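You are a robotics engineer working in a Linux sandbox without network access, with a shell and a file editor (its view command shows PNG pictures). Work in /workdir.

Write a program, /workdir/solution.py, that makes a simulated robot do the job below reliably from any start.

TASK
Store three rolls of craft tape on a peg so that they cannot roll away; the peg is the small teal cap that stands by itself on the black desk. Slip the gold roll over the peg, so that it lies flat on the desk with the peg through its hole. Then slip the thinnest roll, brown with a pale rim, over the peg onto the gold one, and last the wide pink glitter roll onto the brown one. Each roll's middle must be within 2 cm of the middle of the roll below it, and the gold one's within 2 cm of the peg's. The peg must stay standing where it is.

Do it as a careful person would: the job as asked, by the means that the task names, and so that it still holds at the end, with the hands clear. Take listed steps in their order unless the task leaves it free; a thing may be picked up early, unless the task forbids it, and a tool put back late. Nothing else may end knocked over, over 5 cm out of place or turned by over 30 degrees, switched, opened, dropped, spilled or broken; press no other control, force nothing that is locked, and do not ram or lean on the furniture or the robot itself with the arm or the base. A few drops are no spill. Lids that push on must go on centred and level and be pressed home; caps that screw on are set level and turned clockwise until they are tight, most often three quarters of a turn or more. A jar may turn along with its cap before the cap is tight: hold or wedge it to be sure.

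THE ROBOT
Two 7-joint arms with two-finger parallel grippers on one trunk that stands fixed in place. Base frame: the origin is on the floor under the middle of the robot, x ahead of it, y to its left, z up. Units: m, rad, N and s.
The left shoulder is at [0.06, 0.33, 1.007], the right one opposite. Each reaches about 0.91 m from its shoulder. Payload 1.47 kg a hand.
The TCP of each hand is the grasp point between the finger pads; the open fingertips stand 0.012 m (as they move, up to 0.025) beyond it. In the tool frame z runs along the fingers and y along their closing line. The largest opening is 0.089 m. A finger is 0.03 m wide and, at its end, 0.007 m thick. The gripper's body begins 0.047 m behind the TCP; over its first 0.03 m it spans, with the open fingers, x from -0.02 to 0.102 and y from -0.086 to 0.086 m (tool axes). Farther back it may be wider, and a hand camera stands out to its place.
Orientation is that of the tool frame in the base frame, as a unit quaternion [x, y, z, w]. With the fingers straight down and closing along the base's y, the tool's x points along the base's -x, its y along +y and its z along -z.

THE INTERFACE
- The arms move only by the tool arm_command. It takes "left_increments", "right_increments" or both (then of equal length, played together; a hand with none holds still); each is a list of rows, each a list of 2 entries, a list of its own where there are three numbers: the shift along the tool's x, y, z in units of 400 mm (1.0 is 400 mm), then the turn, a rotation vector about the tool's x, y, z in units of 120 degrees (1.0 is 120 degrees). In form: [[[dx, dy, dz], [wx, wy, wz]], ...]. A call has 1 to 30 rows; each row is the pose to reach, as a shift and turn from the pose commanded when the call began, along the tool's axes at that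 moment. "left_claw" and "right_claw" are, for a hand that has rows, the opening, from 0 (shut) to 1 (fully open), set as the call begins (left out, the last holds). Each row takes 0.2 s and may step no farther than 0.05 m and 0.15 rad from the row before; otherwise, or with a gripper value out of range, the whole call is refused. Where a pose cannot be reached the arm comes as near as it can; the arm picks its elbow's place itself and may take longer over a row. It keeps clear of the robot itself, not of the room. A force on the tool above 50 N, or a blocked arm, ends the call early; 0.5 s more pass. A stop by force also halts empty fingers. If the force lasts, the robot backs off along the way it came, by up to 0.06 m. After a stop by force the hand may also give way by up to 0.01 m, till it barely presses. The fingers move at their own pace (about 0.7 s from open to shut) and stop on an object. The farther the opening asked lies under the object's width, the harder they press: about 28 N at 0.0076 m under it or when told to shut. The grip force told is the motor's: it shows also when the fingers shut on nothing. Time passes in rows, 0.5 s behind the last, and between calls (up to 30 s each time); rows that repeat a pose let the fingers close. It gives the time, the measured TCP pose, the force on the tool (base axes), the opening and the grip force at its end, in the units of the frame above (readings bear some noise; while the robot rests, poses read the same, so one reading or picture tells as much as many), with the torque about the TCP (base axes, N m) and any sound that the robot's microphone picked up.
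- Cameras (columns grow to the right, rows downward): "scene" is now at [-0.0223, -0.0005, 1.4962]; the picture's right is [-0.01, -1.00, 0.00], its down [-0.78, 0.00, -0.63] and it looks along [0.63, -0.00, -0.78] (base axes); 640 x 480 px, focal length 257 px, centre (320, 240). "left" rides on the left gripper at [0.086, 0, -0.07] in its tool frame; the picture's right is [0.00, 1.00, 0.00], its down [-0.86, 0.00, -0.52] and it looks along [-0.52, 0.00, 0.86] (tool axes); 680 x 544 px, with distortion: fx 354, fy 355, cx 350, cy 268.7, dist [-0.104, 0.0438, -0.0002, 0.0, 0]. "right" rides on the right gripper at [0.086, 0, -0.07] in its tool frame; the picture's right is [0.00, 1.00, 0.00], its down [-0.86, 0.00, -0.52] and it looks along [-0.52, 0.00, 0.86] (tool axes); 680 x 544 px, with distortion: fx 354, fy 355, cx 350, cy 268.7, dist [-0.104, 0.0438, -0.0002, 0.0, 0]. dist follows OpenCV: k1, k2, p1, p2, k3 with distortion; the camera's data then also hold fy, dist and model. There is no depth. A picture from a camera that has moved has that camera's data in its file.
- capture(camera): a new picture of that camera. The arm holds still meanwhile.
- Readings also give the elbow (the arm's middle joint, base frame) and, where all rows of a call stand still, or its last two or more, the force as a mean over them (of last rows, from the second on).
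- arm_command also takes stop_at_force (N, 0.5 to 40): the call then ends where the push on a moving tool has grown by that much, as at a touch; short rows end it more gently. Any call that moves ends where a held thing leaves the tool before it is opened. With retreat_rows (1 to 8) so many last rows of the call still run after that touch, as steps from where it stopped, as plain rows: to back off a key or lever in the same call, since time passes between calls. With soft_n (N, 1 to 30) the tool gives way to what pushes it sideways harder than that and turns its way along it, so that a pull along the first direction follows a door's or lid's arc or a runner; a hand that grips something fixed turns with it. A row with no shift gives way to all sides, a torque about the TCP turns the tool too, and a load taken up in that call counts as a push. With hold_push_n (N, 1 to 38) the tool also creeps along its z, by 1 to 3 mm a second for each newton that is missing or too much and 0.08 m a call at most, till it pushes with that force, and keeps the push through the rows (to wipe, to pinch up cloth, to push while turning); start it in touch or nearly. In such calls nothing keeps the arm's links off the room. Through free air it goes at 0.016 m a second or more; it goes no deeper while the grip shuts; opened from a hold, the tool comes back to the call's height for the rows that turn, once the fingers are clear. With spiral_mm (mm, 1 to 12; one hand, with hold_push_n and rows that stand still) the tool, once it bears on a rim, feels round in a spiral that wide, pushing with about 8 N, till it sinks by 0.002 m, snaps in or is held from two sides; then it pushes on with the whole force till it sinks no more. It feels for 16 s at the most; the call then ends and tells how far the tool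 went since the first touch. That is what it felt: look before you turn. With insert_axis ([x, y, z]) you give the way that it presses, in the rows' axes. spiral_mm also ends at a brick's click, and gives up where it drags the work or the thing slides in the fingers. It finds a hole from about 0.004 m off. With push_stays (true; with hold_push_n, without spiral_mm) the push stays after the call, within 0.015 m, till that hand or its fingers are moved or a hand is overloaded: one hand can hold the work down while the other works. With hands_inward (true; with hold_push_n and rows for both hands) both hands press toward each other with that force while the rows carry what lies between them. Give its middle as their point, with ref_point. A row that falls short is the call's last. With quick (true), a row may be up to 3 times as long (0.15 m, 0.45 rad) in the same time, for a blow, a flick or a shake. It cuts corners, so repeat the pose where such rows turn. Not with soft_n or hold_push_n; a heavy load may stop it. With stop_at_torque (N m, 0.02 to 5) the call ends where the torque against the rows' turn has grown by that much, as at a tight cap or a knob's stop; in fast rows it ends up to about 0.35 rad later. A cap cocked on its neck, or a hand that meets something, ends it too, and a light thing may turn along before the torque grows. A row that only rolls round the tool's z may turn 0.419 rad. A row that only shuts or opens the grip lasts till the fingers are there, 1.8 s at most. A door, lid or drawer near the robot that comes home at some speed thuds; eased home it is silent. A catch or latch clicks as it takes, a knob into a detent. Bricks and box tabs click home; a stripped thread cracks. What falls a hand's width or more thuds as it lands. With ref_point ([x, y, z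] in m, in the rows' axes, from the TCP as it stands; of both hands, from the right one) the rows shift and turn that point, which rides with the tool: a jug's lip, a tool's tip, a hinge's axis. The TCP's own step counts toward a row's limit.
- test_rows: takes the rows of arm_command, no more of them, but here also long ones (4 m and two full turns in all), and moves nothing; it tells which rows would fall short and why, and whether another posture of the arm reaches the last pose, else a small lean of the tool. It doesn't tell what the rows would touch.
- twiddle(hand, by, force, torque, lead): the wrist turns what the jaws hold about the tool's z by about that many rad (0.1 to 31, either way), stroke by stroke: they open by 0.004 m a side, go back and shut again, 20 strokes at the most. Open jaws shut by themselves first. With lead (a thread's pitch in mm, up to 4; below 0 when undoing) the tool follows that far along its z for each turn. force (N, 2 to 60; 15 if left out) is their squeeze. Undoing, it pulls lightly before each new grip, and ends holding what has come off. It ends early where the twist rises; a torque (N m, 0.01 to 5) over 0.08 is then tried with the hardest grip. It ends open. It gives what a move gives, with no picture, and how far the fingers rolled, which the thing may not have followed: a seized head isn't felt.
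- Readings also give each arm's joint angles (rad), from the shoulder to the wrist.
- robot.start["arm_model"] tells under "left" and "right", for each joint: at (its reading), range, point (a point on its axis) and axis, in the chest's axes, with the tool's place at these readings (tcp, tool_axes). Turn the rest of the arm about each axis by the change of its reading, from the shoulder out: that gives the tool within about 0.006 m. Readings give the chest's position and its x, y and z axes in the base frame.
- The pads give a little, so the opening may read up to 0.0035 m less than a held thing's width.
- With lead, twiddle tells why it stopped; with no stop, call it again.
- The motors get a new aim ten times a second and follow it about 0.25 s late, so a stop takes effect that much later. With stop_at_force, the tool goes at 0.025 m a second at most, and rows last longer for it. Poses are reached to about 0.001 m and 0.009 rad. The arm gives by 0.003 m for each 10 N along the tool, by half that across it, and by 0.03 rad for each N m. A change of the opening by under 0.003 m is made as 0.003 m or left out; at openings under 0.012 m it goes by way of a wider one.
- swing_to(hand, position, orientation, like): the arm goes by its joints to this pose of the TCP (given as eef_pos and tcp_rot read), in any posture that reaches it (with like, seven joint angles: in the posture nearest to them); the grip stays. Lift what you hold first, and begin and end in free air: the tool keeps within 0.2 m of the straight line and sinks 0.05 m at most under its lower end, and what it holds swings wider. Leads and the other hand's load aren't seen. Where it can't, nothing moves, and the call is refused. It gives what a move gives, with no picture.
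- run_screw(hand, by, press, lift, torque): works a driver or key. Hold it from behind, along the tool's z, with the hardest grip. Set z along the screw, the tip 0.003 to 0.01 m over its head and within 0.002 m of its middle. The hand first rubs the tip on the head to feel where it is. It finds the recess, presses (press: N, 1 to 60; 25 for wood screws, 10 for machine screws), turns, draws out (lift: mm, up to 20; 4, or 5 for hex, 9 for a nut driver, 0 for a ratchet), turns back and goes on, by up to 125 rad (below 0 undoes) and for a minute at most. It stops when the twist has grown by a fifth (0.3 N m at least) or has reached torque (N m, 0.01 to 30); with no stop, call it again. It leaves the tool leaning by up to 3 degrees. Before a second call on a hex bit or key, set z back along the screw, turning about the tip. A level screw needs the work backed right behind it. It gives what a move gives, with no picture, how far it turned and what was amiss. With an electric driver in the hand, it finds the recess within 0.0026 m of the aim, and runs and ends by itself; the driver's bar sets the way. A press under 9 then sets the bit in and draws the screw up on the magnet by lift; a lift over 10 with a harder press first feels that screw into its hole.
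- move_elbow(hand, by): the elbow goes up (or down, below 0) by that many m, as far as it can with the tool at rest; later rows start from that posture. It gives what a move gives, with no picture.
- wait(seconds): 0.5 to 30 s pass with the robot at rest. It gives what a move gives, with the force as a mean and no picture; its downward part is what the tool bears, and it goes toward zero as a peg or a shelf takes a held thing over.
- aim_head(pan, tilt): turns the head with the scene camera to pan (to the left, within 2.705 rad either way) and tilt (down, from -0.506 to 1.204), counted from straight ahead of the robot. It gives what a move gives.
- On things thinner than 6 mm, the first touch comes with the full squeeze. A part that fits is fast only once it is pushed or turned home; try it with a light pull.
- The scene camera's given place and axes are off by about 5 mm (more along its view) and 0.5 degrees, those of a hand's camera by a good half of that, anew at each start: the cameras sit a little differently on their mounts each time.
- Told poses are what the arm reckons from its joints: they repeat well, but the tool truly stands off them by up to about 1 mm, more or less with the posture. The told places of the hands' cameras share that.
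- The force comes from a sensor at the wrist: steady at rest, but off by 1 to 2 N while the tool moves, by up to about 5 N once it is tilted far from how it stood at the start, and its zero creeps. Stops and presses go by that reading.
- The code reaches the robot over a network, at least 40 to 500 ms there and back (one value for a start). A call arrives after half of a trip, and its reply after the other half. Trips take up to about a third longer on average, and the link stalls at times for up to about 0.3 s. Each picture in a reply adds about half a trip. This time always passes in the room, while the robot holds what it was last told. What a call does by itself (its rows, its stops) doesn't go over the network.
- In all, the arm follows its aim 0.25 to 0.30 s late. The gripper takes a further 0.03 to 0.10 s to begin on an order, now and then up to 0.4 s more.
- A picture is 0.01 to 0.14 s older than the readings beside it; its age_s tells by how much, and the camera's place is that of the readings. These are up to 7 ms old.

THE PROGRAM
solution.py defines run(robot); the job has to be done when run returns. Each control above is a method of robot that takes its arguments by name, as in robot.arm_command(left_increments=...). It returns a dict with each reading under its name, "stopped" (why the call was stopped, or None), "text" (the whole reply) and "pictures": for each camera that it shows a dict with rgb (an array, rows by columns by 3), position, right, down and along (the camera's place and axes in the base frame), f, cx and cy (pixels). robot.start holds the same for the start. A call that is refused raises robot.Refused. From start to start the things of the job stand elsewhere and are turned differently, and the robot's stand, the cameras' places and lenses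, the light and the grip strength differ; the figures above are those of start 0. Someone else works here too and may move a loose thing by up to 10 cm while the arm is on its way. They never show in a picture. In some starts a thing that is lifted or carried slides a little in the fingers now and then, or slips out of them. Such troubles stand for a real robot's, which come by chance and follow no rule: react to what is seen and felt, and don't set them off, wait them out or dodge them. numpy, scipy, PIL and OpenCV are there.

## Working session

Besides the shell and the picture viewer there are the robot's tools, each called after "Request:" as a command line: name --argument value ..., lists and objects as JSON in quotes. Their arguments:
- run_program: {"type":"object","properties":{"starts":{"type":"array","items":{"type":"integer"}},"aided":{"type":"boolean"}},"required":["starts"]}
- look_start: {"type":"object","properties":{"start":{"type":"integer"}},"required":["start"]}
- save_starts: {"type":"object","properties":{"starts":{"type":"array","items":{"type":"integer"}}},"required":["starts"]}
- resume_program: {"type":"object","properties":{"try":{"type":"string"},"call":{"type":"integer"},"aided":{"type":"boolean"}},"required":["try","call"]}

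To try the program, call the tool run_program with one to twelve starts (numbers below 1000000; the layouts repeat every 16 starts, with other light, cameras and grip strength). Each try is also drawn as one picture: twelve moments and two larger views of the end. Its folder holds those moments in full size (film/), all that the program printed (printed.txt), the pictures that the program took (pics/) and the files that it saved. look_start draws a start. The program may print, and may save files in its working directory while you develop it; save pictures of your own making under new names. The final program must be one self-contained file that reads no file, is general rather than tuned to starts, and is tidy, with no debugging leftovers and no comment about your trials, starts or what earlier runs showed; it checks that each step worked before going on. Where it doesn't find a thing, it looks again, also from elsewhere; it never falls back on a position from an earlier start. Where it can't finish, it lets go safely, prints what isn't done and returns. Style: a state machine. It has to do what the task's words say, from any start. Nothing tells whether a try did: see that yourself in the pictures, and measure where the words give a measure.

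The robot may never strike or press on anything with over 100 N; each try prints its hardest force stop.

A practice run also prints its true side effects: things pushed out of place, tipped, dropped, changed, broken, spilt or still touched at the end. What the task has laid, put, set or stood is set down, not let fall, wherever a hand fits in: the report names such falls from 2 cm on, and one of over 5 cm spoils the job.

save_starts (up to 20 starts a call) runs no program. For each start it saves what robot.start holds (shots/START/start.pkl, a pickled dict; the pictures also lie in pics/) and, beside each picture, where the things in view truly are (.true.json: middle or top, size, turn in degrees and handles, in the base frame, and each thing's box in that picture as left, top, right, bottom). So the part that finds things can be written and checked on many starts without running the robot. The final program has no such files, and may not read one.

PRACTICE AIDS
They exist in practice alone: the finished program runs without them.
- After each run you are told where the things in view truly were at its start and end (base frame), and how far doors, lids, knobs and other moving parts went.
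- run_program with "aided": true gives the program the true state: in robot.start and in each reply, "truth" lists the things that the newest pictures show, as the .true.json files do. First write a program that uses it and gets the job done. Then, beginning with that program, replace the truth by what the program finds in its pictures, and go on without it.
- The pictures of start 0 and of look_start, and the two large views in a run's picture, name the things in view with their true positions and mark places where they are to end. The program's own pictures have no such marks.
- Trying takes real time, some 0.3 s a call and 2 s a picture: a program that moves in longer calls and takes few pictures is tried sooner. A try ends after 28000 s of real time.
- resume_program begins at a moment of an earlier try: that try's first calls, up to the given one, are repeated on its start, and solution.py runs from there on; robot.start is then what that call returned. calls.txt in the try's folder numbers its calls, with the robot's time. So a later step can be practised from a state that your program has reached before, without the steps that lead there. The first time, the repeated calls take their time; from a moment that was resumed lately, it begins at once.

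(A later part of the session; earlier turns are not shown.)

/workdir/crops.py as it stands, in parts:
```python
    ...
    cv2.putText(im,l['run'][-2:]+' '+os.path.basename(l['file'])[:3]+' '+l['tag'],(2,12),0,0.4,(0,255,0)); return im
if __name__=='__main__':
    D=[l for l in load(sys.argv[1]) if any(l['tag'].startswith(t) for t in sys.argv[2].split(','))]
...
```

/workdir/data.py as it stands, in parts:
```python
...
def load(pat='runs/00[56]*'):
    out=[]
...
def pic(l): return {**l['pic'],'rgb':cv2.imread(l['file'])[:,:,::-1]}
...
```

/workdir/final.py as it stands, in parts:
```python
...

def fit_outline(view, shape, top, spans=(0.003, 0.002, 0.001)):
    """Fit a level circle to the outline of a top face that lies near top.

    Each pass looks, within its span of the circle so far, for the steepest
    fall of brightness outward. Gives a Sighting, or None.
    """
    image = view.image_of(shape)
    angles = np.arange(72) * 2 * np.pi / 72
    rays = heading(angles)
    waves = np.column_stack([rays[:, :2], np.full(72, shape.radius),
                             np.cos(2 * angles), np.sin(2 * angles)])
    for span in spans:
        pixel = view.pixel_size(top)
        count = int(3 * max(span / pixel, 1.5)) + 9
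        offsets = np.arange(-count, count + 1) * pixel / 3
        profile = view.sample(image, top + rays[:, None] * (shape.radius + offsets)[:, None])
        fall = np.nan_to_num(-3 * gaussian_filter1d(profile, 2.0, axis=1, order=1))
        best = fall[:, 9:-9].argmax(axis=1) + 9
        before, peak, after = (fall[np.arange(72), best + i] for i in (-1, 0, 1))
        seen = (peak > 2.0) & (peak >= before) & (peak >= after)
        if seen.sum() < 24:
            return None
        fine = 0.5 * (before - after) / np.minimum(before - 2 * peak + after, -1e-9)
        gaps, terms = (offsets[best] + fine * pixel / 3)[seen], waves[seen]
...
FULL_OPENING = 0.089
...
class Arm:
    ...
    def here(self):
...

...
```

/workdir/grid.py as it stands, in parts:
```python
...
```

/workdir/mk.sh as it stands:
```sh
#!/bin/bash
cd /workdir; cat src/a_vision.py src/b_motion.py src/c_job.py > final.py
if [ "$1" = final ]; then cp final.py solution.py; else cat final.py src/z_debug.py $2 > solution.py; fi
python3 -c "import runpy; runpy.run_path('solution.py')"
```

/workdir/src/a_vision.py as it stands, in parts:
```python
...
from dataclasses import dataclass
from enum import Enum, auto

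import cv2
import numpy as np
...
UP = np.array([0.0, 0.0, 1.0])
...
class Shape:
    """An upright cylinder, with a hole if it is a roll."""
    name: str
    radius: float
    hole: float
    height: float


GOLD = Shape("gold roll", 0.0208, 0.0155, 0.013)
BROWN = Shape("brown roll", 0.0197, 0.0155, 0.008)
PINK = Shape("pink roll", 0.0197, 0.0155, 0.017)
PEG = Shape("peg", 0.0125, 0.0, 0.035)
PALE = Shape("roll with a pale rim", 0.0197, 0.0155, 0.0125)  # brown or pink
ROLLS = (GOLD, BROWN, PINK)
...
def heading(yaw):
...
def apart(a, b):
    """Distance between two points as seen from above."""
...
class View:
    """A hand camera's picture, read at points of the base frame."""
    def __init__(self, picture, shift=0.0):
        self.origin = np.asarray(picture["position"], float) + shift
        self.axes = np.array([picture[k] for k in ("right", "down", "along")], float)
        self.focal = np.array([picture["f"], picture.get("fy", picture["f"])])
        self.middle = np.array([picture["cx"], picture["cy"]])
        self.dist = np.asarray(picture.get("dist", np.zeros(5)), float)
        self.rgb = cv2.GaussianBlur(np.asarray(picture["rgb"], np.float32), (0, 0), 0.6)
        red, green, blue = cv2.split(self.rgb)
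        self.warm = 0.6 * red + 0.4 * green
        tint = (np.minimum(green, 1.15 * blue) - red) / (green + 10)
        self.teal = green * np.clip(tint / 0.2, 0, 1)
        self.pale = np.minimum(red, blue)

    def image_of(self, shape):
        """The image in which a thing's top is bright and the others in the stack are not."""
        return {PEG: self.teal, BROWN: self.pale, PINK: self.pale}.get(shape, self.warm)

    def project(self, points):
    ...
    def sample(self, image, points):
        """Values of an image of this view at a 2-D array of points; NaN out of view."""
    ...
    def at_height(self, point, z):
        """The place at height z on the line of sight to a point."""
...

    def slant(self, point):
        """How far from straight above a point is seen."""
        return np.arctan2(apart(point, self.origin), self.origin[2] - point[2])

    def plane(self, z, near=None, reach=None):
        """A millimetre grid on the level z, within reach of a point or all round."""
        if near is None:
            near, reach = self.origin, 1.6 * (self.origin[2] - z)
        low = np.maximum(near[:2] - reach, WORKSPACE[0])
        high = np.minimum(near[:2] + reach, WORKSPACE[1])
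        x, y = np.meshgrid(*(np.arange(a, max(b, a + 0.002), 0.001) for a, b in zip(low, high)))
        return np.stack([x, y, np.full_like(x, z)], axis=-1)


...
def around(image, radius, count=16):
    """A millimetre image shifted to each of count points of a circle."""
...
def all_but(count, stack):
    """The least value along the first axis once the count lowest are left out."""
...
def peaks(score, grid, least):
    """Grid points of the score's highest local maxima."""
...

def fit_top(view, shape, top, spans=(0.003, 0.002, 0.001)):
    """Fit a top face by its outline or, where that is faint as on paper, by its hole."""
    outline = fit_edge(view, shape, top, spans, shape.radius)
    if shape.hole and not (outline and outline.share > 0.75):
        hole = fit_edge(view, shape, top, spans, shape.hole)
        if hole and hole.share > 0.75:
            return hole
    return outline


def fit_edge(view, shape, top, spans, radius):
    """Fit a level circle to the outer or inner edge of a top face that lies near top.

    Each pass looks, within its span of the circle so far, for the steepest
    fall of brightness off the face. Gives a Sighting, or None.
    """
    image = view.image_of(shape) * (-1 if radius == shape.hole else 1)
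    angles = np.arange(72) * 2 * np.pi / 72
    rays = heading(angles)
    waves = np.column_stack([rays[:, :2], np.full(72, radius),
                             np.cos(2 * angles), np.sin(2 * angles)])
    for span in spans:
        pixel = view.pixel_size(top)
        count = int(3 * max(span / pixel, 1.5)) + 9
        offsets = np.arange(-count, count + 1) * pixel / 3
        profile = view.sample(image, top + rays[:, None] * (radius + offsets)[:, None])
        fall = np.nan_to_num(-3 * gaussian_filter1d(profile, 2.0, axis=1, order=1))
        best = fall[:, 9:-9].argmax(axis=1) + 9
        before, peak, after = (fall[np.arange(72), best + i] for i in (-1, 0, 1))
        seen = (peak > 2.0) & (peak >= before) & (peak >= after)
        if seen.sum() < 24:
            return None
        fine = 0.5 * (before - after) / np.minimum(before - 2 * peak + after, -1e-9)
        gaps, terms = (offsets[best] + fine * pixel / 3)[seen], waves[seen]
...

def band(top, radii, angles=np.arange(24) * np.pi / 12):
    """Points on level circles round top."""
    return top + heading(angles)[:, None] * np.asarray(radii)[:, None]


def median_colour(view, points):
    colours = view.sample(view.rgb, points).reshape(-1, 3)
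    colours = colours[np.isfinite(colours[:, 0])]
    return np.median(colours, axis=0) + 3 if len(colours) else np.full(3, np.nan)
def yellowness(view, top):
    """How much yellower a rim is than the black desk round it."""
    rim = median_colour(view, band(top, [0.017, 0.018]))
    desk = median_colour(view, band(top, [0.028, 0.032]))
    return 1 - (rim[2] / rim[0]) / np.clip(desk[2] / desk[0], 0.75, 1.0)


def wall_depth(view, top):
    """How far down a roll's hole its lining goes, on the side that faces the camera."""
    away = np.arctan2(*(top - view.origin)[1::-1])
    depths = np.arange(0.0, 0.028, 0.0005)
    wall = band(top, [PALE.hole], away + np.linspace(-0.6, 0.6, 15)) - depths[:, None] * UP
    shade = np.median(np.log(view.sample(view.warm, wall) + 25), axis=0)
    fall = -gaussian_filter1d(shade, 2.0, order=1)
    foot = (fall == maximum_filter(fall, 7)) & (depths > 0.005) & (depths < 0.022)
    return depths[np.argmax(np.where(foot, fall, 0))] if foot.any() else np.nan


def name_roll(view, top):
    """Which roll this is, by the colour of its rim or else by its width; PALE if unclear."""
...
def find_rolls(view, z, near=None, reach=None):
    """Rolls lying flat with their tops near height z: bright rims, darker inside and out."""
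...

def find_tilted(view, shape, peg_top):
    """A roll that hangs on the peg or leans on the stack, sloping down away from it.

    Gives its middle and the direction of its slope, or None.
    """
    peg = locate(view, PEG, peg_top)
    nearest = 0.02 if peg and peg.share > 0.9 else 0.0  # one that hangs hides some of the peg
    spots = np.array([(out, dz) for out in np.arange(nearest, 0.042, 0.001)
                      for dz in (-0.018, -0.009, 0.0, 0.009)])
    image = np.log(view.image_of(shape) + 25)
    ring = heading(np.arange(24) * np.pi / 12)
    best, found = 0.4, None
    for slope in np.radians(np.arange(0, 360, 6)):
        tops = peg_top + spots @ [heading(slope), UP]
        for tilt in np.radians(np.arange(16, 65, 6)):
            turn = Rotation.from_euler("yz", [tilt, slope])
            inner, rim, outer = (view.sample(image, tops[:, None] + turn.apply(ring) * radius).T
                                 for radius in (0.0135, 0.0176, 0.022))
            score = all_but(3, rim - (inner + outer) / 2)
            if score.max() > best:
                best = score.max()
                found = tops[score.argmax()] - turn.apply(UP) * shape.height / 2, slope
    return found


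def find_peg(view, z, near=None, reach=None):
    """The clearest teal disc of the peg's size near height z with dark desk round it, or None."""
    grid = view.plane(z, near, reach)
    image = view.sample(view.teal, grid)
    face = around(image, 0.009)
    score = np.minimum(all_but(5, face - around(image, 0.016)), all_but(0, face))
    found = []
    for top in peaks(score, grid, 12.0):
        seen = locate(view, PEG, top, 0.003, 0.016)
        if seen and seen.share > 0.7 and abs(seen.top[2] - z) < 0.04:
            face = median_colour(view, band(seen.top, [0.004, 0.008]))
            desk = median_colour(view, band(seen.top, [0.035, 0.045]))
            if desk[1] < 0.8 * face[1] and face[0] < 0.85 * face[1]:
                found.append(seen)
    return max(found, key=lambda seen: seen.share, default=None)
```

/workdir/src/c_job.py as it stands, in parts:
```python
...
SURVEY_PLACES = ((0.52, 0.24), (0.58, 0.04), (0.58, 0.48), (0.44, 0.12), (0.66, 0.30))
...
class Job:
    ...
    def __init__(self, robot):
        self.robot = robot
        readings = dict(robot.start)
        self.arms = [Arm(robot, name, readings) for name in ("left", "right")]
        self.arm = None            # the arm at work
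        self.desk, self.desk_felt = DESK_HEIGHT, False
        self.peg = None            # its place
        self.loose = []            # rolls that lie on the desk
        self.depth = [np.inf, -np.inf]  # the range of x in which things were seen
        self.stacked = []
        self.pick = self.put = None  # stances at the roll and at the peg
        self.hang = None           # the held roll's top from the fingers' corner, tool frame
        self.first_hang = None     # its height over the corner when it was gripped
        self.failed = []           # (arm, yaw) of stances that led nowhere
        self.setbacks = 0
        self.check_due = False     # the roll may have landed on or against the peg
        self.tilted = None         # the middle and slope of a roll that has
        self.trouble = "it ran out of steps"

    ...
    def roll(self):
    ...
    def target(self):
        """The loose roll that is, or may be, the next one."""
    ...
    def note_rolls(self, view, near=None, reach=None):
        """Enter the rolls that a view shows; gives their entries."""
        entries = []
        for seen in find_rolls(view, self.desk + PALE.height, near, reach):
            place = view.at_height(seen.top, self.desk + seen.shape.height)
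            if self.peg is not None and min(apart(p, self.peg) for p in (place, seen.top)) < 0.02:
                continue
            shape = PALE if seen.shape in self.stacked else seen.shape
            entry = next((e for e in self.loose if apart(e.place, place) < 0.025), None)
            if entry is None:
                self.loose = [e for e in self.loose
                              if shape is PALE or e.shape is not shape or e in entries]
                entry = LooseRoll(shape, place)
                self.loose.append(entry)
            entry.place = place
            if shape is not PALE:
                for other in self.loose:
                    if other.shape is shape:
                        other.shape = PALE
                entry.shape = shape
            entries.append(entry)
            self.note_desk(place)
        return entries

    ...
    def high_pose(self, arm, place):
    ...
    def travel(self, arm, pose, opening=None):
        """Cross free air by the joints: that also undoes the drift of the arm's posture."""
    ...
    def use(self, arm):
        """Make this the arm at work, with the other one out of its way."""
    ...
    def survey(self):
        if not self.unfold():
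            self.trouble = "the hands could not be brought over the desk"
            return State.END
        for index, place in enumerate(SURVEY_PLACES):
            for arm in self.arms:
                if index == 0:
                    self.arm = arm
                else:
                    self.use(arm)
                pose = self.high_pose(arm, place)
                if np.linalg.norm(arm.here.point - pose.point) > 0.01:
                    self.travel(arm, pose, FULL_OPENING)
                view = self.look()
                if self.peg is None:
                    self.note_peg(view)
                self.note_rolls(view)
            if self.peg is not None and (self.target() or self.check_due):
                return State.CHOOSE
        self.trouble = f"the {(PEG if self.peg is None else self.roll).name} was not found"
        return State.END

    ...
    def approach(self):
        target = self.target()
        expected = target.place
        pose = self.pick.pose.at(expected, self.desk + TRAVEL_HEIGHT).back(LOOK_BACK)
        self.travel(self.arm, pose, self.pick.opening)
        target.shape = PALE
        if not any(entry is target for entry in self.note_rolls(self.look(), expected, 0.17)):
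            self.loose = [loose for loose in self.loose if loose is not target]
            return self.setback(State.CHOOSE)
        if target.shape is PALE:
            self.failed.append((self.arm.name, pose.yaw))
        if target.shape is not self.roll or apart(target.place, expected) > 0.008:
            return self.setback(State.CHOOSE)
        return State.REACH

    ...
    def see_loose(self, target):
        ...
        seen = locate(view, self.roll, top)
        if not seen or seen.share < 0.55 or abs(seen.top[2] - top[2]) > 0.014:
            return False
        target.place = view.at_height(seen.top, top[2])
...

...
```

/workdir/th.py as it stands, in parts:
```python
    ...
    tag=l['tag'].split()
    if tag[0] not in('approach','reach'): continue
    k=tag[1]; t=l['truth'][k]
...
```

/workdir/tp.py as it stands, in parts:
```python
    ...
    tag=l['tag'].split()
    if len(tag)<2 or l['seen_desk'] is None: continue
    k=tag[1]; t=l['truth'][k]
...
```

```bash
cd /workdir && python3 - <<'E'
def sub(p,pairs):
    s=open(p).read()
    for a,b,*n in pairs:
        assert s.count(a)==(n[0] if n else 1),(s.count(a),a)
        s=s.replace(a,b)
    open(p,'w').write(s)
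s=open('src/a_vision.py').read()
a=s.index('def fit_top'); b=s.index('    angles = np.arange(72)')
s=s[:a]+'''def fit_outline(view, shape, top, spans=(0.003, 0.002, 0.001)):
    """Fit a level circle to the outline of a top face that lies near top.

    Each pass looks, within its span of the circle so far, for the steepest
    fall of brightness outward. Gives a Sighting, or None.
    """
    image = view.image_of(shape)
'''+s[b:]
s=s.replace('np.full(72, radius)','np.full(72, shape.radius)').replace('(radius + offsets)','(shape.radius + offsets)').replace('fit_top(','fit_outline(')
open('src/a_vision.py','w').write(s)
sub('src/a_vision.py',[
('''        self.pale = np.minimum(red, blue)
''','''        self.pale = np.minimum(red, blue)
        self.cream = np.maximum(0.3 * red + 0.7 * green - 0.7 * blue, 0)  # paper is dim in it
'''),
('.get(shape, self.warm)','.get(shape, self.cream)'),
])
E
cat > tv.py <<'E'
import sys,time; sys.path.insert(0,'src')
from data import *
from a_vision import *
from multiprocessing import Pool
import collections,warnings; warnings.simplefilter('ignore')
cv2.setNumThreads(1)
np.set_printoptions(precision=2,suppress=True,linewidth=200)
S={'gold':GOLD,'brown':BROWN,'pink':PINK}
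def one(l):
    tag=l['tag'].split(); msgs=[]; rows=[]
    sh=0.0
    if l.get('seen_desk') is not None: sh=Rotation.from_rotvec(l['yaw']*UP).apply(l['off']); sh[2]=l['desk']-l['seen_desk']
    v=View(pic(l),sh); F=find_rolls(v,0.7625); used=set(); peg=l['truth']['peg']; name=l['file'][5:].replace('/pics','').replace('_start','/')[:-4]
    for k,sp in S.items():
        t=l['truth'][k]
        if not t: continue
        top=np.array(t['centre']); top[2]+=sp.height/2
        px=v.project(top); inside=30<px[0]<650 and 30<px[1]<330 and v.slant(top)<0.95
        m=[i for i,f in enumerate(F) if apart(v.at_height(f.top,top[2]),top)<0.012]; used|=set(m)
        if t['centre'][2]>0.762 or (peg and apart(top,peg['centre'])<0.01): continue
        far=bool(peg and top[0]-peg['centre'][0]>0.13); mine=tag[0]=='approach' and tag[1]==k
        if not m:
            if inside: msgs.append(('MISS',far,tag[0],k,name))
            continue
        f=F[m[0]]
        if f.shape not in(sp,PALE) or (f.shape is PALE and mine): msgs.append(('WRONG',far,tag[0],k+'>'+f.shape.name[:5],name))
        g=fit_outline(v,sp,f.top)
        if g: rows.append(((far,'appr' if mine else tag[0][:4] if tag[0]=='survey' else 'othr',k),[(g.top[2]-top[2])*1000,f.share,yellowness(v,f.top),wall_depth(v,f.top)*1000 if 0.25<v.slant(f.top)<0.85 else np.nan]))
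    for i,f in enumerate(F):
        if i not in used and not(peg and apart(f.top,peg['centre'])<0.02): msgs.append(('FALSE',None,tag[0],f.shape.name[:5],name+' %s %.2f'%((f.top*1000).round(),f.share)))
    return msgs,rows
if __name__=='__main__':
    D=[]; cnt=collections.Counter()
    for p in sys.argv[1:]:
        for l in load(p):
            if l['tag'].split()[0] in('survey','approach','lost'):
                cnt[l['run'],l['tag']]+=1
                if cnt[l['run'],l['tag']]<=6: D.append(l)
    M=collections.defaultdict(list); R=collections.defaultdict(list)
    for ms,rows in Pool().map(one,D):
        for m in ms: M[m[:4]].append(m[4])
        for k,r in rows: R[k].append(r)
    print(len(D))
    for k,x in sorted(M.items(),key=str): print(*k,len(x),*x[:3])
    for k,a in sorted(R.items()):
        a=np.array(a); print(*k,len(a),'min',np.nanmin(a,0),'max',np.nanmax(a,0))
E
nproc; time python3 tv.py 'runs/01[145]*' 'runs/013*'
```

```text
2
262
FALSE None approach brown 1 013/33/136_left [694.  39. 758.] 1.00
MISS False approach brown 2 015/57/051_left 013/33/136_left
MISS False lost brown 1 013/38/138_left
MISS False lost gold 1 014/46/035_right
MISS False lost pink 1 013/33/187_left
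MISS False survey pink 6 013/33/203_left 013/33/207_right 013/33/214_left
MISS True survey gold 3 015/56/050_left 015/62/064_left 015/62/068_right
WRONG False approach brown>roll  2 013/38/111_left 013/38/159_left
WRONG True survey brown>gold  1 015/57/121_left
WRONG True survey brown>pink  1 015/57/125_right
WRONG True survey pink>gold  2 015/62/212_left 015/62/215_right
False appr brown 46 min [-0.86  1.   -0.13  8.  ] max [ 3.31  1.    0.12 10.  ]
False appr gold 44 min [-1.98  1.    0.44 13.  ] max [ 2.34  1.    0.74 14.  ]
False appr pink 38 min [-1.06  1.   -0.11 16.5 ] max [ 2.81  1.    0.13 18.  ]
False othr brown 19 min [-3.18  0.67 -0.01  8.  ] max [3.68 1.   0.14 9.  ]
False othr gold 10 min [-1.04  0.85  0.62 14.  ] max [ 1.7   1.    0.72 14.  ]
False othr pink 54 min [-1.25  0.75 -0.2  16.5 ] max [ 3.8   1.    0.15 18.  ]
False surv brown 43 min [-3.02  1.   -0.12  0.  ] max [15.77  1.    0.11 10.  ]
False surv gold 32 min [-4.63  1.    0.14 13.  ] max [ 9.6   1.    0.68 15.5 ]
False surv pink 58 min [ 0.09  0.72 -0.2  16.5 ] max [18.07  1.    0.11 19.  ]
True appr brown 1 min [-0.48  0.96  0.1   8.  ] max [-0.48  0.96  0.1   8.  ]
True appr gold 8 min [-1.54  1.    0.51  8.  ] max [ 0.02  1.    0.7  13.5 ]
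True appr pink 2 min [ 4.22  0.65  0.11 15.5 ] max [ 4.93  0.67  0.12 16.  ]
True surv brown 6 min [-1.21  0.71 -0.03  0.  ] max [ 4.21  1.    0.06 15.5 ]
True surv gold 9 min [-11.98   0.88   0.42   0.  ] max [ 3.72  1.    0.62 13.5 ]
True surv pink 4 min [-11.66   0.67  -0.2   12.5 ] max [20.53  0.68  0.03 21.  ]
real	0m46.904s
user	1m17.403s
sys	0m13.427s
```

```bash
cd /workdir && python3 - <<'E'
def sub(p,pairs):
    s=open(p).read()
    for a,b,*n in pairs:
        assert s.count(a)==(n[0] if n else 1),(s.count(a),a)
        s=s.replace(a,b)
    open(p,'w').write(s)
s=open('src/a_vision.py').read()
a=s.index('def wall_depth'); b=s.index('def find_tilted')
s=s[:a]+'''def name_roll(view, top, desk):
    """Which roll this is, by its rim's colour or, from close by, its height; PALE if unclear."""
    if yellowness(view, top) > 0.36:
        return GOLD
    if np.linalg.norm(top - view.origin) < 0.28:
        for shape in ROLLS:
            height = view.origin[2] + (top - view.origin)[2] * shape.radius / PALE.radius - desk
            if abs(height - shape.height) < 0.0035:
                return shape
    return PALE


def find_rolls(view, desk, near=None, reach=None):
    """Rolls lying flat, thinnest first: bright rims, with dark desk inside and outside."""
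    z = desk + PALE.height
    grid = view.plane(z, near, reach)
    image = np.log(view.sample(view.warm, grid) + 25)
    inside, rim, outside = (around(image, radius) for radius in (0.010, 0.0175, 0.024))
    score = np.min([all_but(1, rim) - all_but(3, outside),
                    all_but(10, rim - outside), all_but(7, rim - inside)], axis=0)
    found = []
    for top in peaks(score, grid, 0.2):
        rough = fit_outline(view, PALE, top)
        if rough:
            seen = fit_outline(view, name_roll(view, rough.top, desk), rough.top, (0.002, 0.001))
            if seen and seen.share > 0.6 and abs(seen.top[2] - z) < 0.04:
                found.append(seen)
    return sorted(found, key=lambda seen: seen.top[2])


'''+s[b:]
a=s.index('    def slant('); b=s.index('    def plane(')
s=s[:a]+s[b:]
open('src/a_vision.py','w').write(s)
sub('src/a_vision.py',[
('''def band(top, radii, angles=np.arange(24) * np.pi / 12):
    """Points on level circles round top."""
    return top + heading(angles)[:, None] * np.asarray(radii)[:, None]


def median_colour(view, points):
    colours = view.sample(view.rgb, points).reshape(-1, 3)
''','''def median_colour(view, top, radii):
    """The colour on level circles round top."""
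    points = top + heading(np.arange(24) * np.pi / 12)[:, None] * np.array(radii)[:, None]
    colours = view.sample(view.rgb, points).reshape(-1, 3)
'''),
('band(top, [0.017, 0.018])','top, [0.017, 0.018]'),('band(top, [0.028, 0.032])','top, [0.028, 0.032]'),
('band(seen.top, [0.004, 0.008])','seen.top, [0.004, 0.008]'),('band(seen.top, [0.035, 0.045])','seen.top, [0.035, 0.045]'),
('''    """An upright cylinder, with a hole if it is a roll."""
    name: str
    radius: float
    hole: float
''','''    """An upright cylinder."""
    name: str
    radius: float
'''),
('0.0208, 0.0155,','0.0208,'),('0.0197, 0.0155,','0.0197,',3),('0.0125, 0.0,','0.0125,'),
('Shape("roll with a pale rim", 0.0197, 0.0125)  # brown or pink','Shape("unnamed roll", 0.0197, 0.0125)  # a pale rim: brown, pink or gold in glare'),
])
sub('src/c_job.py',[
('find_rolls(view, self.desk + PALE.height, near, reach)','find_rolls(view, self.desk, near, reach)'),
('''        for index, place in enumerate(SURVEY_PLACES):
            for arm in self.arms:
                if index == 0:
                    self.arm = arm
                else:
                    self.use(arm)
                pose = self.high_pose(arm, place)
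                if np.linalg.norm(arm.here.point - pose.point) > 0.01:
                    self.travel(arm, pose, FULL_OPENING)
''','''        for _ in SURVEY_PLACES:
            place = next(self.survey_places)
            for arm in self.arms:
                pose = self.high_pose(arm, place)
                if np.linalg.norm(arm.here.point - pose.point) > 0.01:
                    self.use(arm)
                    self.travel(arm, pose, FULL_OPENING)
                self.arm = arm
'''),
('''        self.arm = None            # the arm at work
''','''        self.arm = None            # the arm at work
        self.survey_places = cycle(SURVEY_PLACES)
'''),
('''        if target.shape is PALE:
            self.failed.append((self.arm.name, pose.yaw))
''','''        named = {loose.shape for loose in self.loose}.union(self.stacked)
        if target.shape is PALE and set(ROLLS) - named == {self.roll}:
            target.shape = self.roll
        elif target.shape is PALE:
            self.failed.append((self.arm.name, pose.yaw))
            self.loose.sort(key=lambda loose: loose is target)
'''),
('abs(seen.top[2] - top[2]) > 0.014','abs(seen.top[2] - top[2]) > 0.0065'),
])
sub('src/a_vision.py',[('from enum import Enum, auto\n','from enum import Enum, auto\nfrom itertools import cycle\n')])
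sub('tv.py',[('find_rolls(v,0.7625)',"find_rolls(v,l['desk'])"),(' and v.slant(top)<0.95',' and apart(top,v.origin)<1.4*(v.origin[2]-top[2])'),(",wall_depth(v,f.top)*1000 if 0.25<v.slant(f.top)<0.85 else np.nan",",np.linalg.norm(top-v.origin)")])
E
python3 tv.py 'runs/01[0-5]*'; python3 grid.py pics/a.png 3 0.68 - runs/015_start57/pics/051_left.png runs/013_start38/pics/138_left.png runs/014_start46/pics/035_right.png
```

```text
366
FALSE None approach brown 3 012/34/128_left [744. -17. 758.] 1.00 012/37/110_left [789. -78. 758.] 1.00 013/33/136_left [694.  39. 758.] 1.00
FALSE None approach gold  1 012/38/046_right [706. -85. 765.] 1.00
FALSE None lost brown 1 012/37/108_left [789. -77. 758.] 1.00
FALSE None lost gold  1 012/38/044_right [706. -85. 763.] 1.00
MISS False approach brown 4 012/39/113_left 012/39/158_left 013/33/136_left
MISS False lost brown 1 013/38/138_left
MISS False lost gold 1 014/46/035_right
MISS False lost pink 1 013/33/187_left
MISS False survey brown 4 012/39/123_left 012/39/127_right 012/39/140_left
MISS False survey pink 6 013/33/203_left 013/33/207_right 013/33/214_left
MISS True survey gold 3 015/56/050_left 015/62/064_left 015/62/068_right
WRONG False approach brown>pink  1 012/39/154_right
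WRONG False approach brown>unnam 3 010/27/046_right 012/39/138_right 012/39/177_left
WRONG False lost brown>pink  2 013/33/116_left 013/39/133_left
WRONG True approach pink>gold  2 015/62/238_right 015/62/240_right
False appr brown 65 min [-0.86  0.61 -0.13  0.22] max [5.74 1.   0.14 0.26]
False appr gold 61 min [-2.01  1.    0.43  0.22] max [2.34 1.   0.74 0.26]
False appr pink 44 min [-1.9   1.   -0.11  0.21] max [2.81 1.   0.13 0.24]
False othr brown 29 min [-3.52  0.67 -0.03  0.23] max [6.48 1.   0.14 0.38]
False othr gold 16 min [-1.03  0.85  0.54  0.25] max [2.39 1.   0.72 0.27]
False othr pink 81 min [-1.24  0.75 -0.25  0.22] max [5.45 1.   0.15 0.46]
False surv brown 58 min [-4.75  0.92 -0.12  0.38] max [15.78  1.    0.11  0.56]
False surv gold 42 min [-4.63  1.    0.18  0.39] max [9.6  1.   0.68 0.52]
False surv pink 91 min [ 0.09  0.72 -0.2   0.38] max [18.05  1.    0.12  0.6 ]
True appr brown 1 min [-0.48  0.97  0.1   0.23] max [-0.48  0.97  0.1   0.23]
True appr gold 8 min [-1.55  1.    0.51  0.23] max [0.02 1.   0.7  0.24]
True appr pink 2 min [4.23 0.68 0.1  0.22] max [4.94 0.69 0.11 0.22]
True surv brown 6 min [-1.21  0.78 -0.04  0.43] max [4.21 1.   0.06 0.56]
True surv gold 9 min [-11.97   0.88   0.42   0.45] max [3.7  1.   0.62 0.59]
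True surv pink 4 min [-8.21  0.65 -0.13  0.48] max [20.47  0.68  0.03  0.53]
```

View /workdir/pics/a.png

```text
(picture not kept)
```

```bash
cd /workdir && grep -n "wall_depth\|slant\|\.hole\|band(" src/*.py; ./mk.sh dev src/inj_paper.py && wc -l final.py
```

```text
1067 final.py
```

Request:
run_program --starts '[56,57,58,62]' --aided true

```text
start 56: the program ran to its end; ended at 262 s after 172 calls; force stops 0; side effects: none; picture: runs/016_start56/film.png
truly, at the start (base frame, m): foil washi tape middle [0.69, -0.097, 0.756], turned -70.0 degrees; desk front strip top [0.64, 0.25, 0.75], turned -90.0 degrees; lettered washi tape middle [0.533, 0.477, 0.754], turned -29.0 degrees; glitter washi tape middle [0.745, 0.203, 0.758], turned -131.0 degrees; glue stick cap middle [0.64, 0.0, 0.767], turned -90.0 degrees
truly, at the end (base frame, m): foil washi tape middle [0.64, 0.0, 0.756], turned -60.0 degrees; desk front strip top [0.64, 0.25, 0.75], turned -90.0 degrees; lettered washi tape middle [0.641, -0.001, 0.767], turned -54.0 degrees; glitter washi tape middle [0.641, 0.0, 0.779], turned -149.0 degrees; box lid middle [0.885, 0.345, 0.847], turned -90.0 degrees; glue stick middle [0.64, 0.75, 0.791], turned -90.0 degrees; gift box middle [0.885, 0.345, 0.798], turned -90.0 degrees; eye patch sachet middle [0.87, -0.385, 0.754], turned -86.0 degrees
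truly, parts that move: tweezer arm turns from 0 (shut) to 3 (open) degrees: -0 at the start, -0 to -0 on the way, -0 at the end; stapler arm turns from 0 (shut) to 9 (open) degrees: -0 at the start, -0 to -0 on the way, -0 at the end; ink pad lid turns from 0 (shut) to 180 (open) degrees: 180 at the start, 180 to 180 on the way, 180 at the end
The gold, brown and pink rolls are on the peg.
INJ gold  [ 167. -188.]; gold /approach>CHOOSE; gold /approach>CHOOSE; INJ brown [169.  95.]; J4 0.956 in carry; brown/carry:Hindered; INJ pink  [156. 110.]; pink  align err [1. 0.] tilt 5

start 57: the program ran to its end; ended at 302 s after 192 calls; force stops 0; side effects: none; picture: runs/016_start57/film.png
truly, at the start (base frame, m): foil washi tape middle [0.542, -0.125, 0.756], turned 94.0 degrees; desk front strip top [0.64, 0.2, 0.75], turned -90.0 degrees; lettered washi tape middle [0.567, 0.364, 0.754], turned -121.0 degrees; glitter washi tape middle [0.625, 0.294, 0.758], turned 91.0 degrees; glue stick cap middle [0.64, -0.05, 0.767], turned -90.0 degrees
truly, at the end (base frame, m): foil washi tape middle [0.64, -0.05, 0.756], turned 96.0 degrees; desk front strip top [0.64, 0.2, 0.75], turned -90.0 degrees; lettered washi tape middle [0.642, -0.049, 0.767], turned -147.0 degrees; glitter washi tape middle [0.64, -0.05, 0.779], turned 72.0 degrees; glue stick middle [0.64, 0.7, 0.791], turned -90.0 degrees; box lid middle [0.885, 0.295, 0.847], turned -90.0 degrees; eye patch sachet middle [0.87, -0.435, 0.754], turned -85.0 degrees
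truly, parts that move: ink pad lid turns from 0 (shut) to 180 (open) degrees: 180 at the start, 180 to 180 on the way, 180 at the end; stapler arm turns from 0 (shut) to 9 (open) degrees: -0 at the start, -0 to -0 on the way, -0 at the end
The gold, brown and pink rolls are on the peg.
INJ gold  [148. -36.]; gold /approach>CHOOSE; INJ brown [159.  37.]; INJ pink  [162.   0.]

start 58: the program ran to its end; ended at 302 s after 169 calls; force stops 0; side effects: none; picture: runs/016_start58/film.png
truly, at the start (base frame, m): foil washi tape middle [0.644, -0.435, 0.756], turned 73.0 degrees; desk front strip top [0.69, 0.2, 0.75], turned -90.0 degrees; lettered washi tape middle [0.587, 0.43, 0.754], turned 149.0 degrees; glitter washi tape middle [0.718, 0.262, 0.758], turned -56.0 degrees; glue stick cap middle [0.69, -0.05, 0.767], turned -90.0 degrees; box lid middle [0.935, 0.295, 0.847], turned -90.0 degrees; gift box middle [0.935, 0.295, 0.798], turned -90.0 degrees; torn sticker middle [0.895, 0.173, 0.75], turned -78.0 degrees; glue stick middle [0.69, 0.7, 0.791], turned -90.0 degrees
truly, at the end (base frame, m): foil washi tape middle [0.691, -0.05, 0.756], turned 114.0 degrees; desk front strip top [0.69, 0.2, 0.75], turned -90.0 degrees; lettered washi tape middle [0.692, -0.05, 0.767], turned 120.0 degrees; glitter washi tape middle [0.691, -0.05, 0.779], turned -72.0 degrees; glue stick middle [0.69, 0.7, 0.791], turned -90.0 degrees
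truly, parts that move: stapler arm turns from 0 (shut) to 9 (open) degrees: -0 at the start, -0 to -0 on the way, -0 at the end; ink pad lid turns from 0 (shut) to 180 (open) degrees: 180 at the start, 180 to 180 on the way, 180 at the end
The gold, brown and pink rolls are on the peg.
INJ gold  [150. -51.]; gold /carry:Dropped; gold /carry:Dropped; INJ brown [150.  46.]; brown/carry:Dropped; INJ pink  [155. -10.]; J4 0.618 in carry

start 62: the program ran to its end; ended at 295 s after 196 calls; force stops 0; side effects: none; picture: runs/016_start62/film.png
truly, at the start (base frame, m): foil washi tape middle [0.626, -0.354, 0.756], turned -33.0 degrees; desk front strip top [0.69, 0.15, 0.75], turned -90.0 degrees; lettered washi tape middle [0.632, 0.289, 0.754], turned -33.0 degrees; glitter washi tape middle [0.714, 0.063, 0.758], turned -136.0 degrees; glue stick cap middle [0.69, -0.1, 0.767], turned -90.0 degrees
truly, at the end (base frame, m): foil washi tape middle [0.691, -0.1, 0.756], turned -10.0 degrees; desk front strip top [0.69, 0.15, 0.75], turned -90.0 degrees; lettered washi tape middle [0.691, -0.1, 0.767], turned -55.0 degrees; glitter washi tape middle [0.692, -0.099, 0.779], turned -147.0 degrees; glue stick middle [0.69, 0.65, 0.791], turned -90.0 degrees; glue stick cap middle [0.691, -0.1, 0.767], turned -90.0 degrees
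truly, parts that move: stapler arm turns from 0 (shut) to 9 (open) degrees: -0 at the start, -0 to -0 on the way, -0 at the end; ink pad lid turns from 0 (shut) to 180 (open) degrees: 180 at the start, 180 to 180 on the way, 180 at the end
The gold, brown and pink rolls are on the peg.
INJ gold  [172. -68.]; gold /approach>CHOOSE; gold /approach>CHOOSE; INJ brown [145.  42.]; INJ pink  [ 157. -157.]
```

```bash
cd /workdir && grep -B9 -A8 "J4 0.956" runs/016_start56/trace.txt | sed -E 's/ +/ /g' | cut -c1-150; echo; echo "largest |j5| and least j4 in carries of normal runs:"; python3 - <<'E'
import glob,re,numpy as np
rows=[]
for f in sorted(glob.glob('runs/01[14]*/trace.txt')):
    st=''
    for l in open(f):
        m=re.match(r' *[\d.]+ ([a-z_]+) (gold|brown|pink) +\[',l)
        if m: st=m[1]
        m=re.search(r'J \w+ (\w) \[(.*?)\] tcp \[(.*?)\]',l)
        if m and st in('carry','align','lower'):
            j=np.array(eval(m[2])); rows.append((abs(j[4]),j[3],f[5:16],st,m[1],m[2],m[3]))
for r in sorted(rows)[-5:]: print(r[2:])
for r in sorted(rows,key=lambda r:r[1])[:3]: print(r[2:])
E
```

```text
 131.0 grasp brown [('brown', [0.531, 0.477]), ('pink ', [0.746, 0.207])] peg [ 6.397e-01 -3.000e-04 7.847e-01]
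 132.8 J arm_c l [1.607, -0.833, -2.046, 2.621, 0.215, -0.503, -1.171] tcp [0.525, 0.478, 0.778]
 132.8 pic 29
 132.8 locate brown roll ([0.6, -0.5, 1.6], 1.0, 0.03)
 132.8 carry brown [('pink ', [0.746, 0.207])] peg [ 6.397e-01 -3.000e-04 7.847e-01]
 132.8 INJ brown [169. 95.]
 134.7 J arm_c l [1.473, -0.675, -1.876, 2.658, 0.255, -0.382, -1.089] tcp [0.524, 0.478, 0.824]
 139.8 J arm_c l [2.998, -0.775, -2.436, 1.854, 1.089, -0.447, -1.325] tcp [0.703, 0.144, 0.824]
 142.2 J arm_c l [3.065, -1.375, -1.841, 0.956, 1.377, -0.829, -2.384] tcp [0.782, 0.106, 0.825] SHORT
 142.2 J4 0.956 in carry
 143.2 J arm_c l [3.06, -1.459, -1.676, 0.929, 1.246, -0.904, -2.435] tcp [0.783, 0.105, 0.825] SHORT
 143.2 brown/carry:Hindered
 143.2 back_off brown [('pink ', [0.746, 0.207])] peg [ 6.397e-01 -3.000e-04 7.847e-01]
 143.2 set_down brown [('pink ', [0.746, 0.207])] peg [ 6.397e-01 -3.000e-04 7.847e-01]
 146.9 J arm_c l [2.667, -1.47, -1.614, 1.932, 0.908, -1.164, -1.888] tcp [0.634, 0.093, 0.823]
 151.2 J arm_c l [2.676, -1.538, -1.691, 1.932, 0.801, -1.138, -1.843] tcp [0.634, 0.093, 0.779]
 152.6 J arm_c l [2.676, -1.538, -1.691, 1.932, 0.801, -1.138, -1.843] tcp [0.634, 0.093, 0.779]
 152.6 choose brown [('pink ', [0.746, 0.207]), ('brown', [0.64, 0.09])] peg [ 6.397e-01 -3.000e-04 7.847e-01]

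largest |j5| and least j4 in carries of normal runs:
('014_start47', 'align', 'r', '0.384, 0.785, 0.075, 1.733, 0.401, -0.178, -0.398', '0.736, -0.053, 0.82')
('014_start47', 'carry', 'r', '0.391, 0.771, 0.068, 1.74, 0.405, -0.171, -0.396', '0.735, -0.053, 0.825')
('011_start28', 'carry', 'l', '-0.164, 0.586, 0.323, 2.164, -0.454, -0.335, 0.019', '0.665, 0.163, 0.825')
('014_start44', 'carry', 'l', '-0.609, 0.62, 0.553, 2.218, -0.698, -0.305, -0.014', '0.655, 0.256, 0.824')
('011_start28', 'carry', 'l', '-0.593, 0.618, 0.543, 2.201, -0.728, -0.293, 0.024', '0.657, 0.254, 0.825')
('011_start29', 'carry', 'r', '0.377, 1.19, -0.007, 0.956, 0.017, 0.209, -0.012', '0.851, -0.02, 0.825')
('014_start45', 'carry', 'r', '0.38, 1.185, -0.014, 0.963, 0.04, 0.208, -0.028', '0.851, -0.022, 0.826')
('011_start22', 'carry', 'r', '0.293, 1.07, -0.024, 1.183, 0.056, 0.105, -0.033', '0.854, -0.107, 0.825')
```

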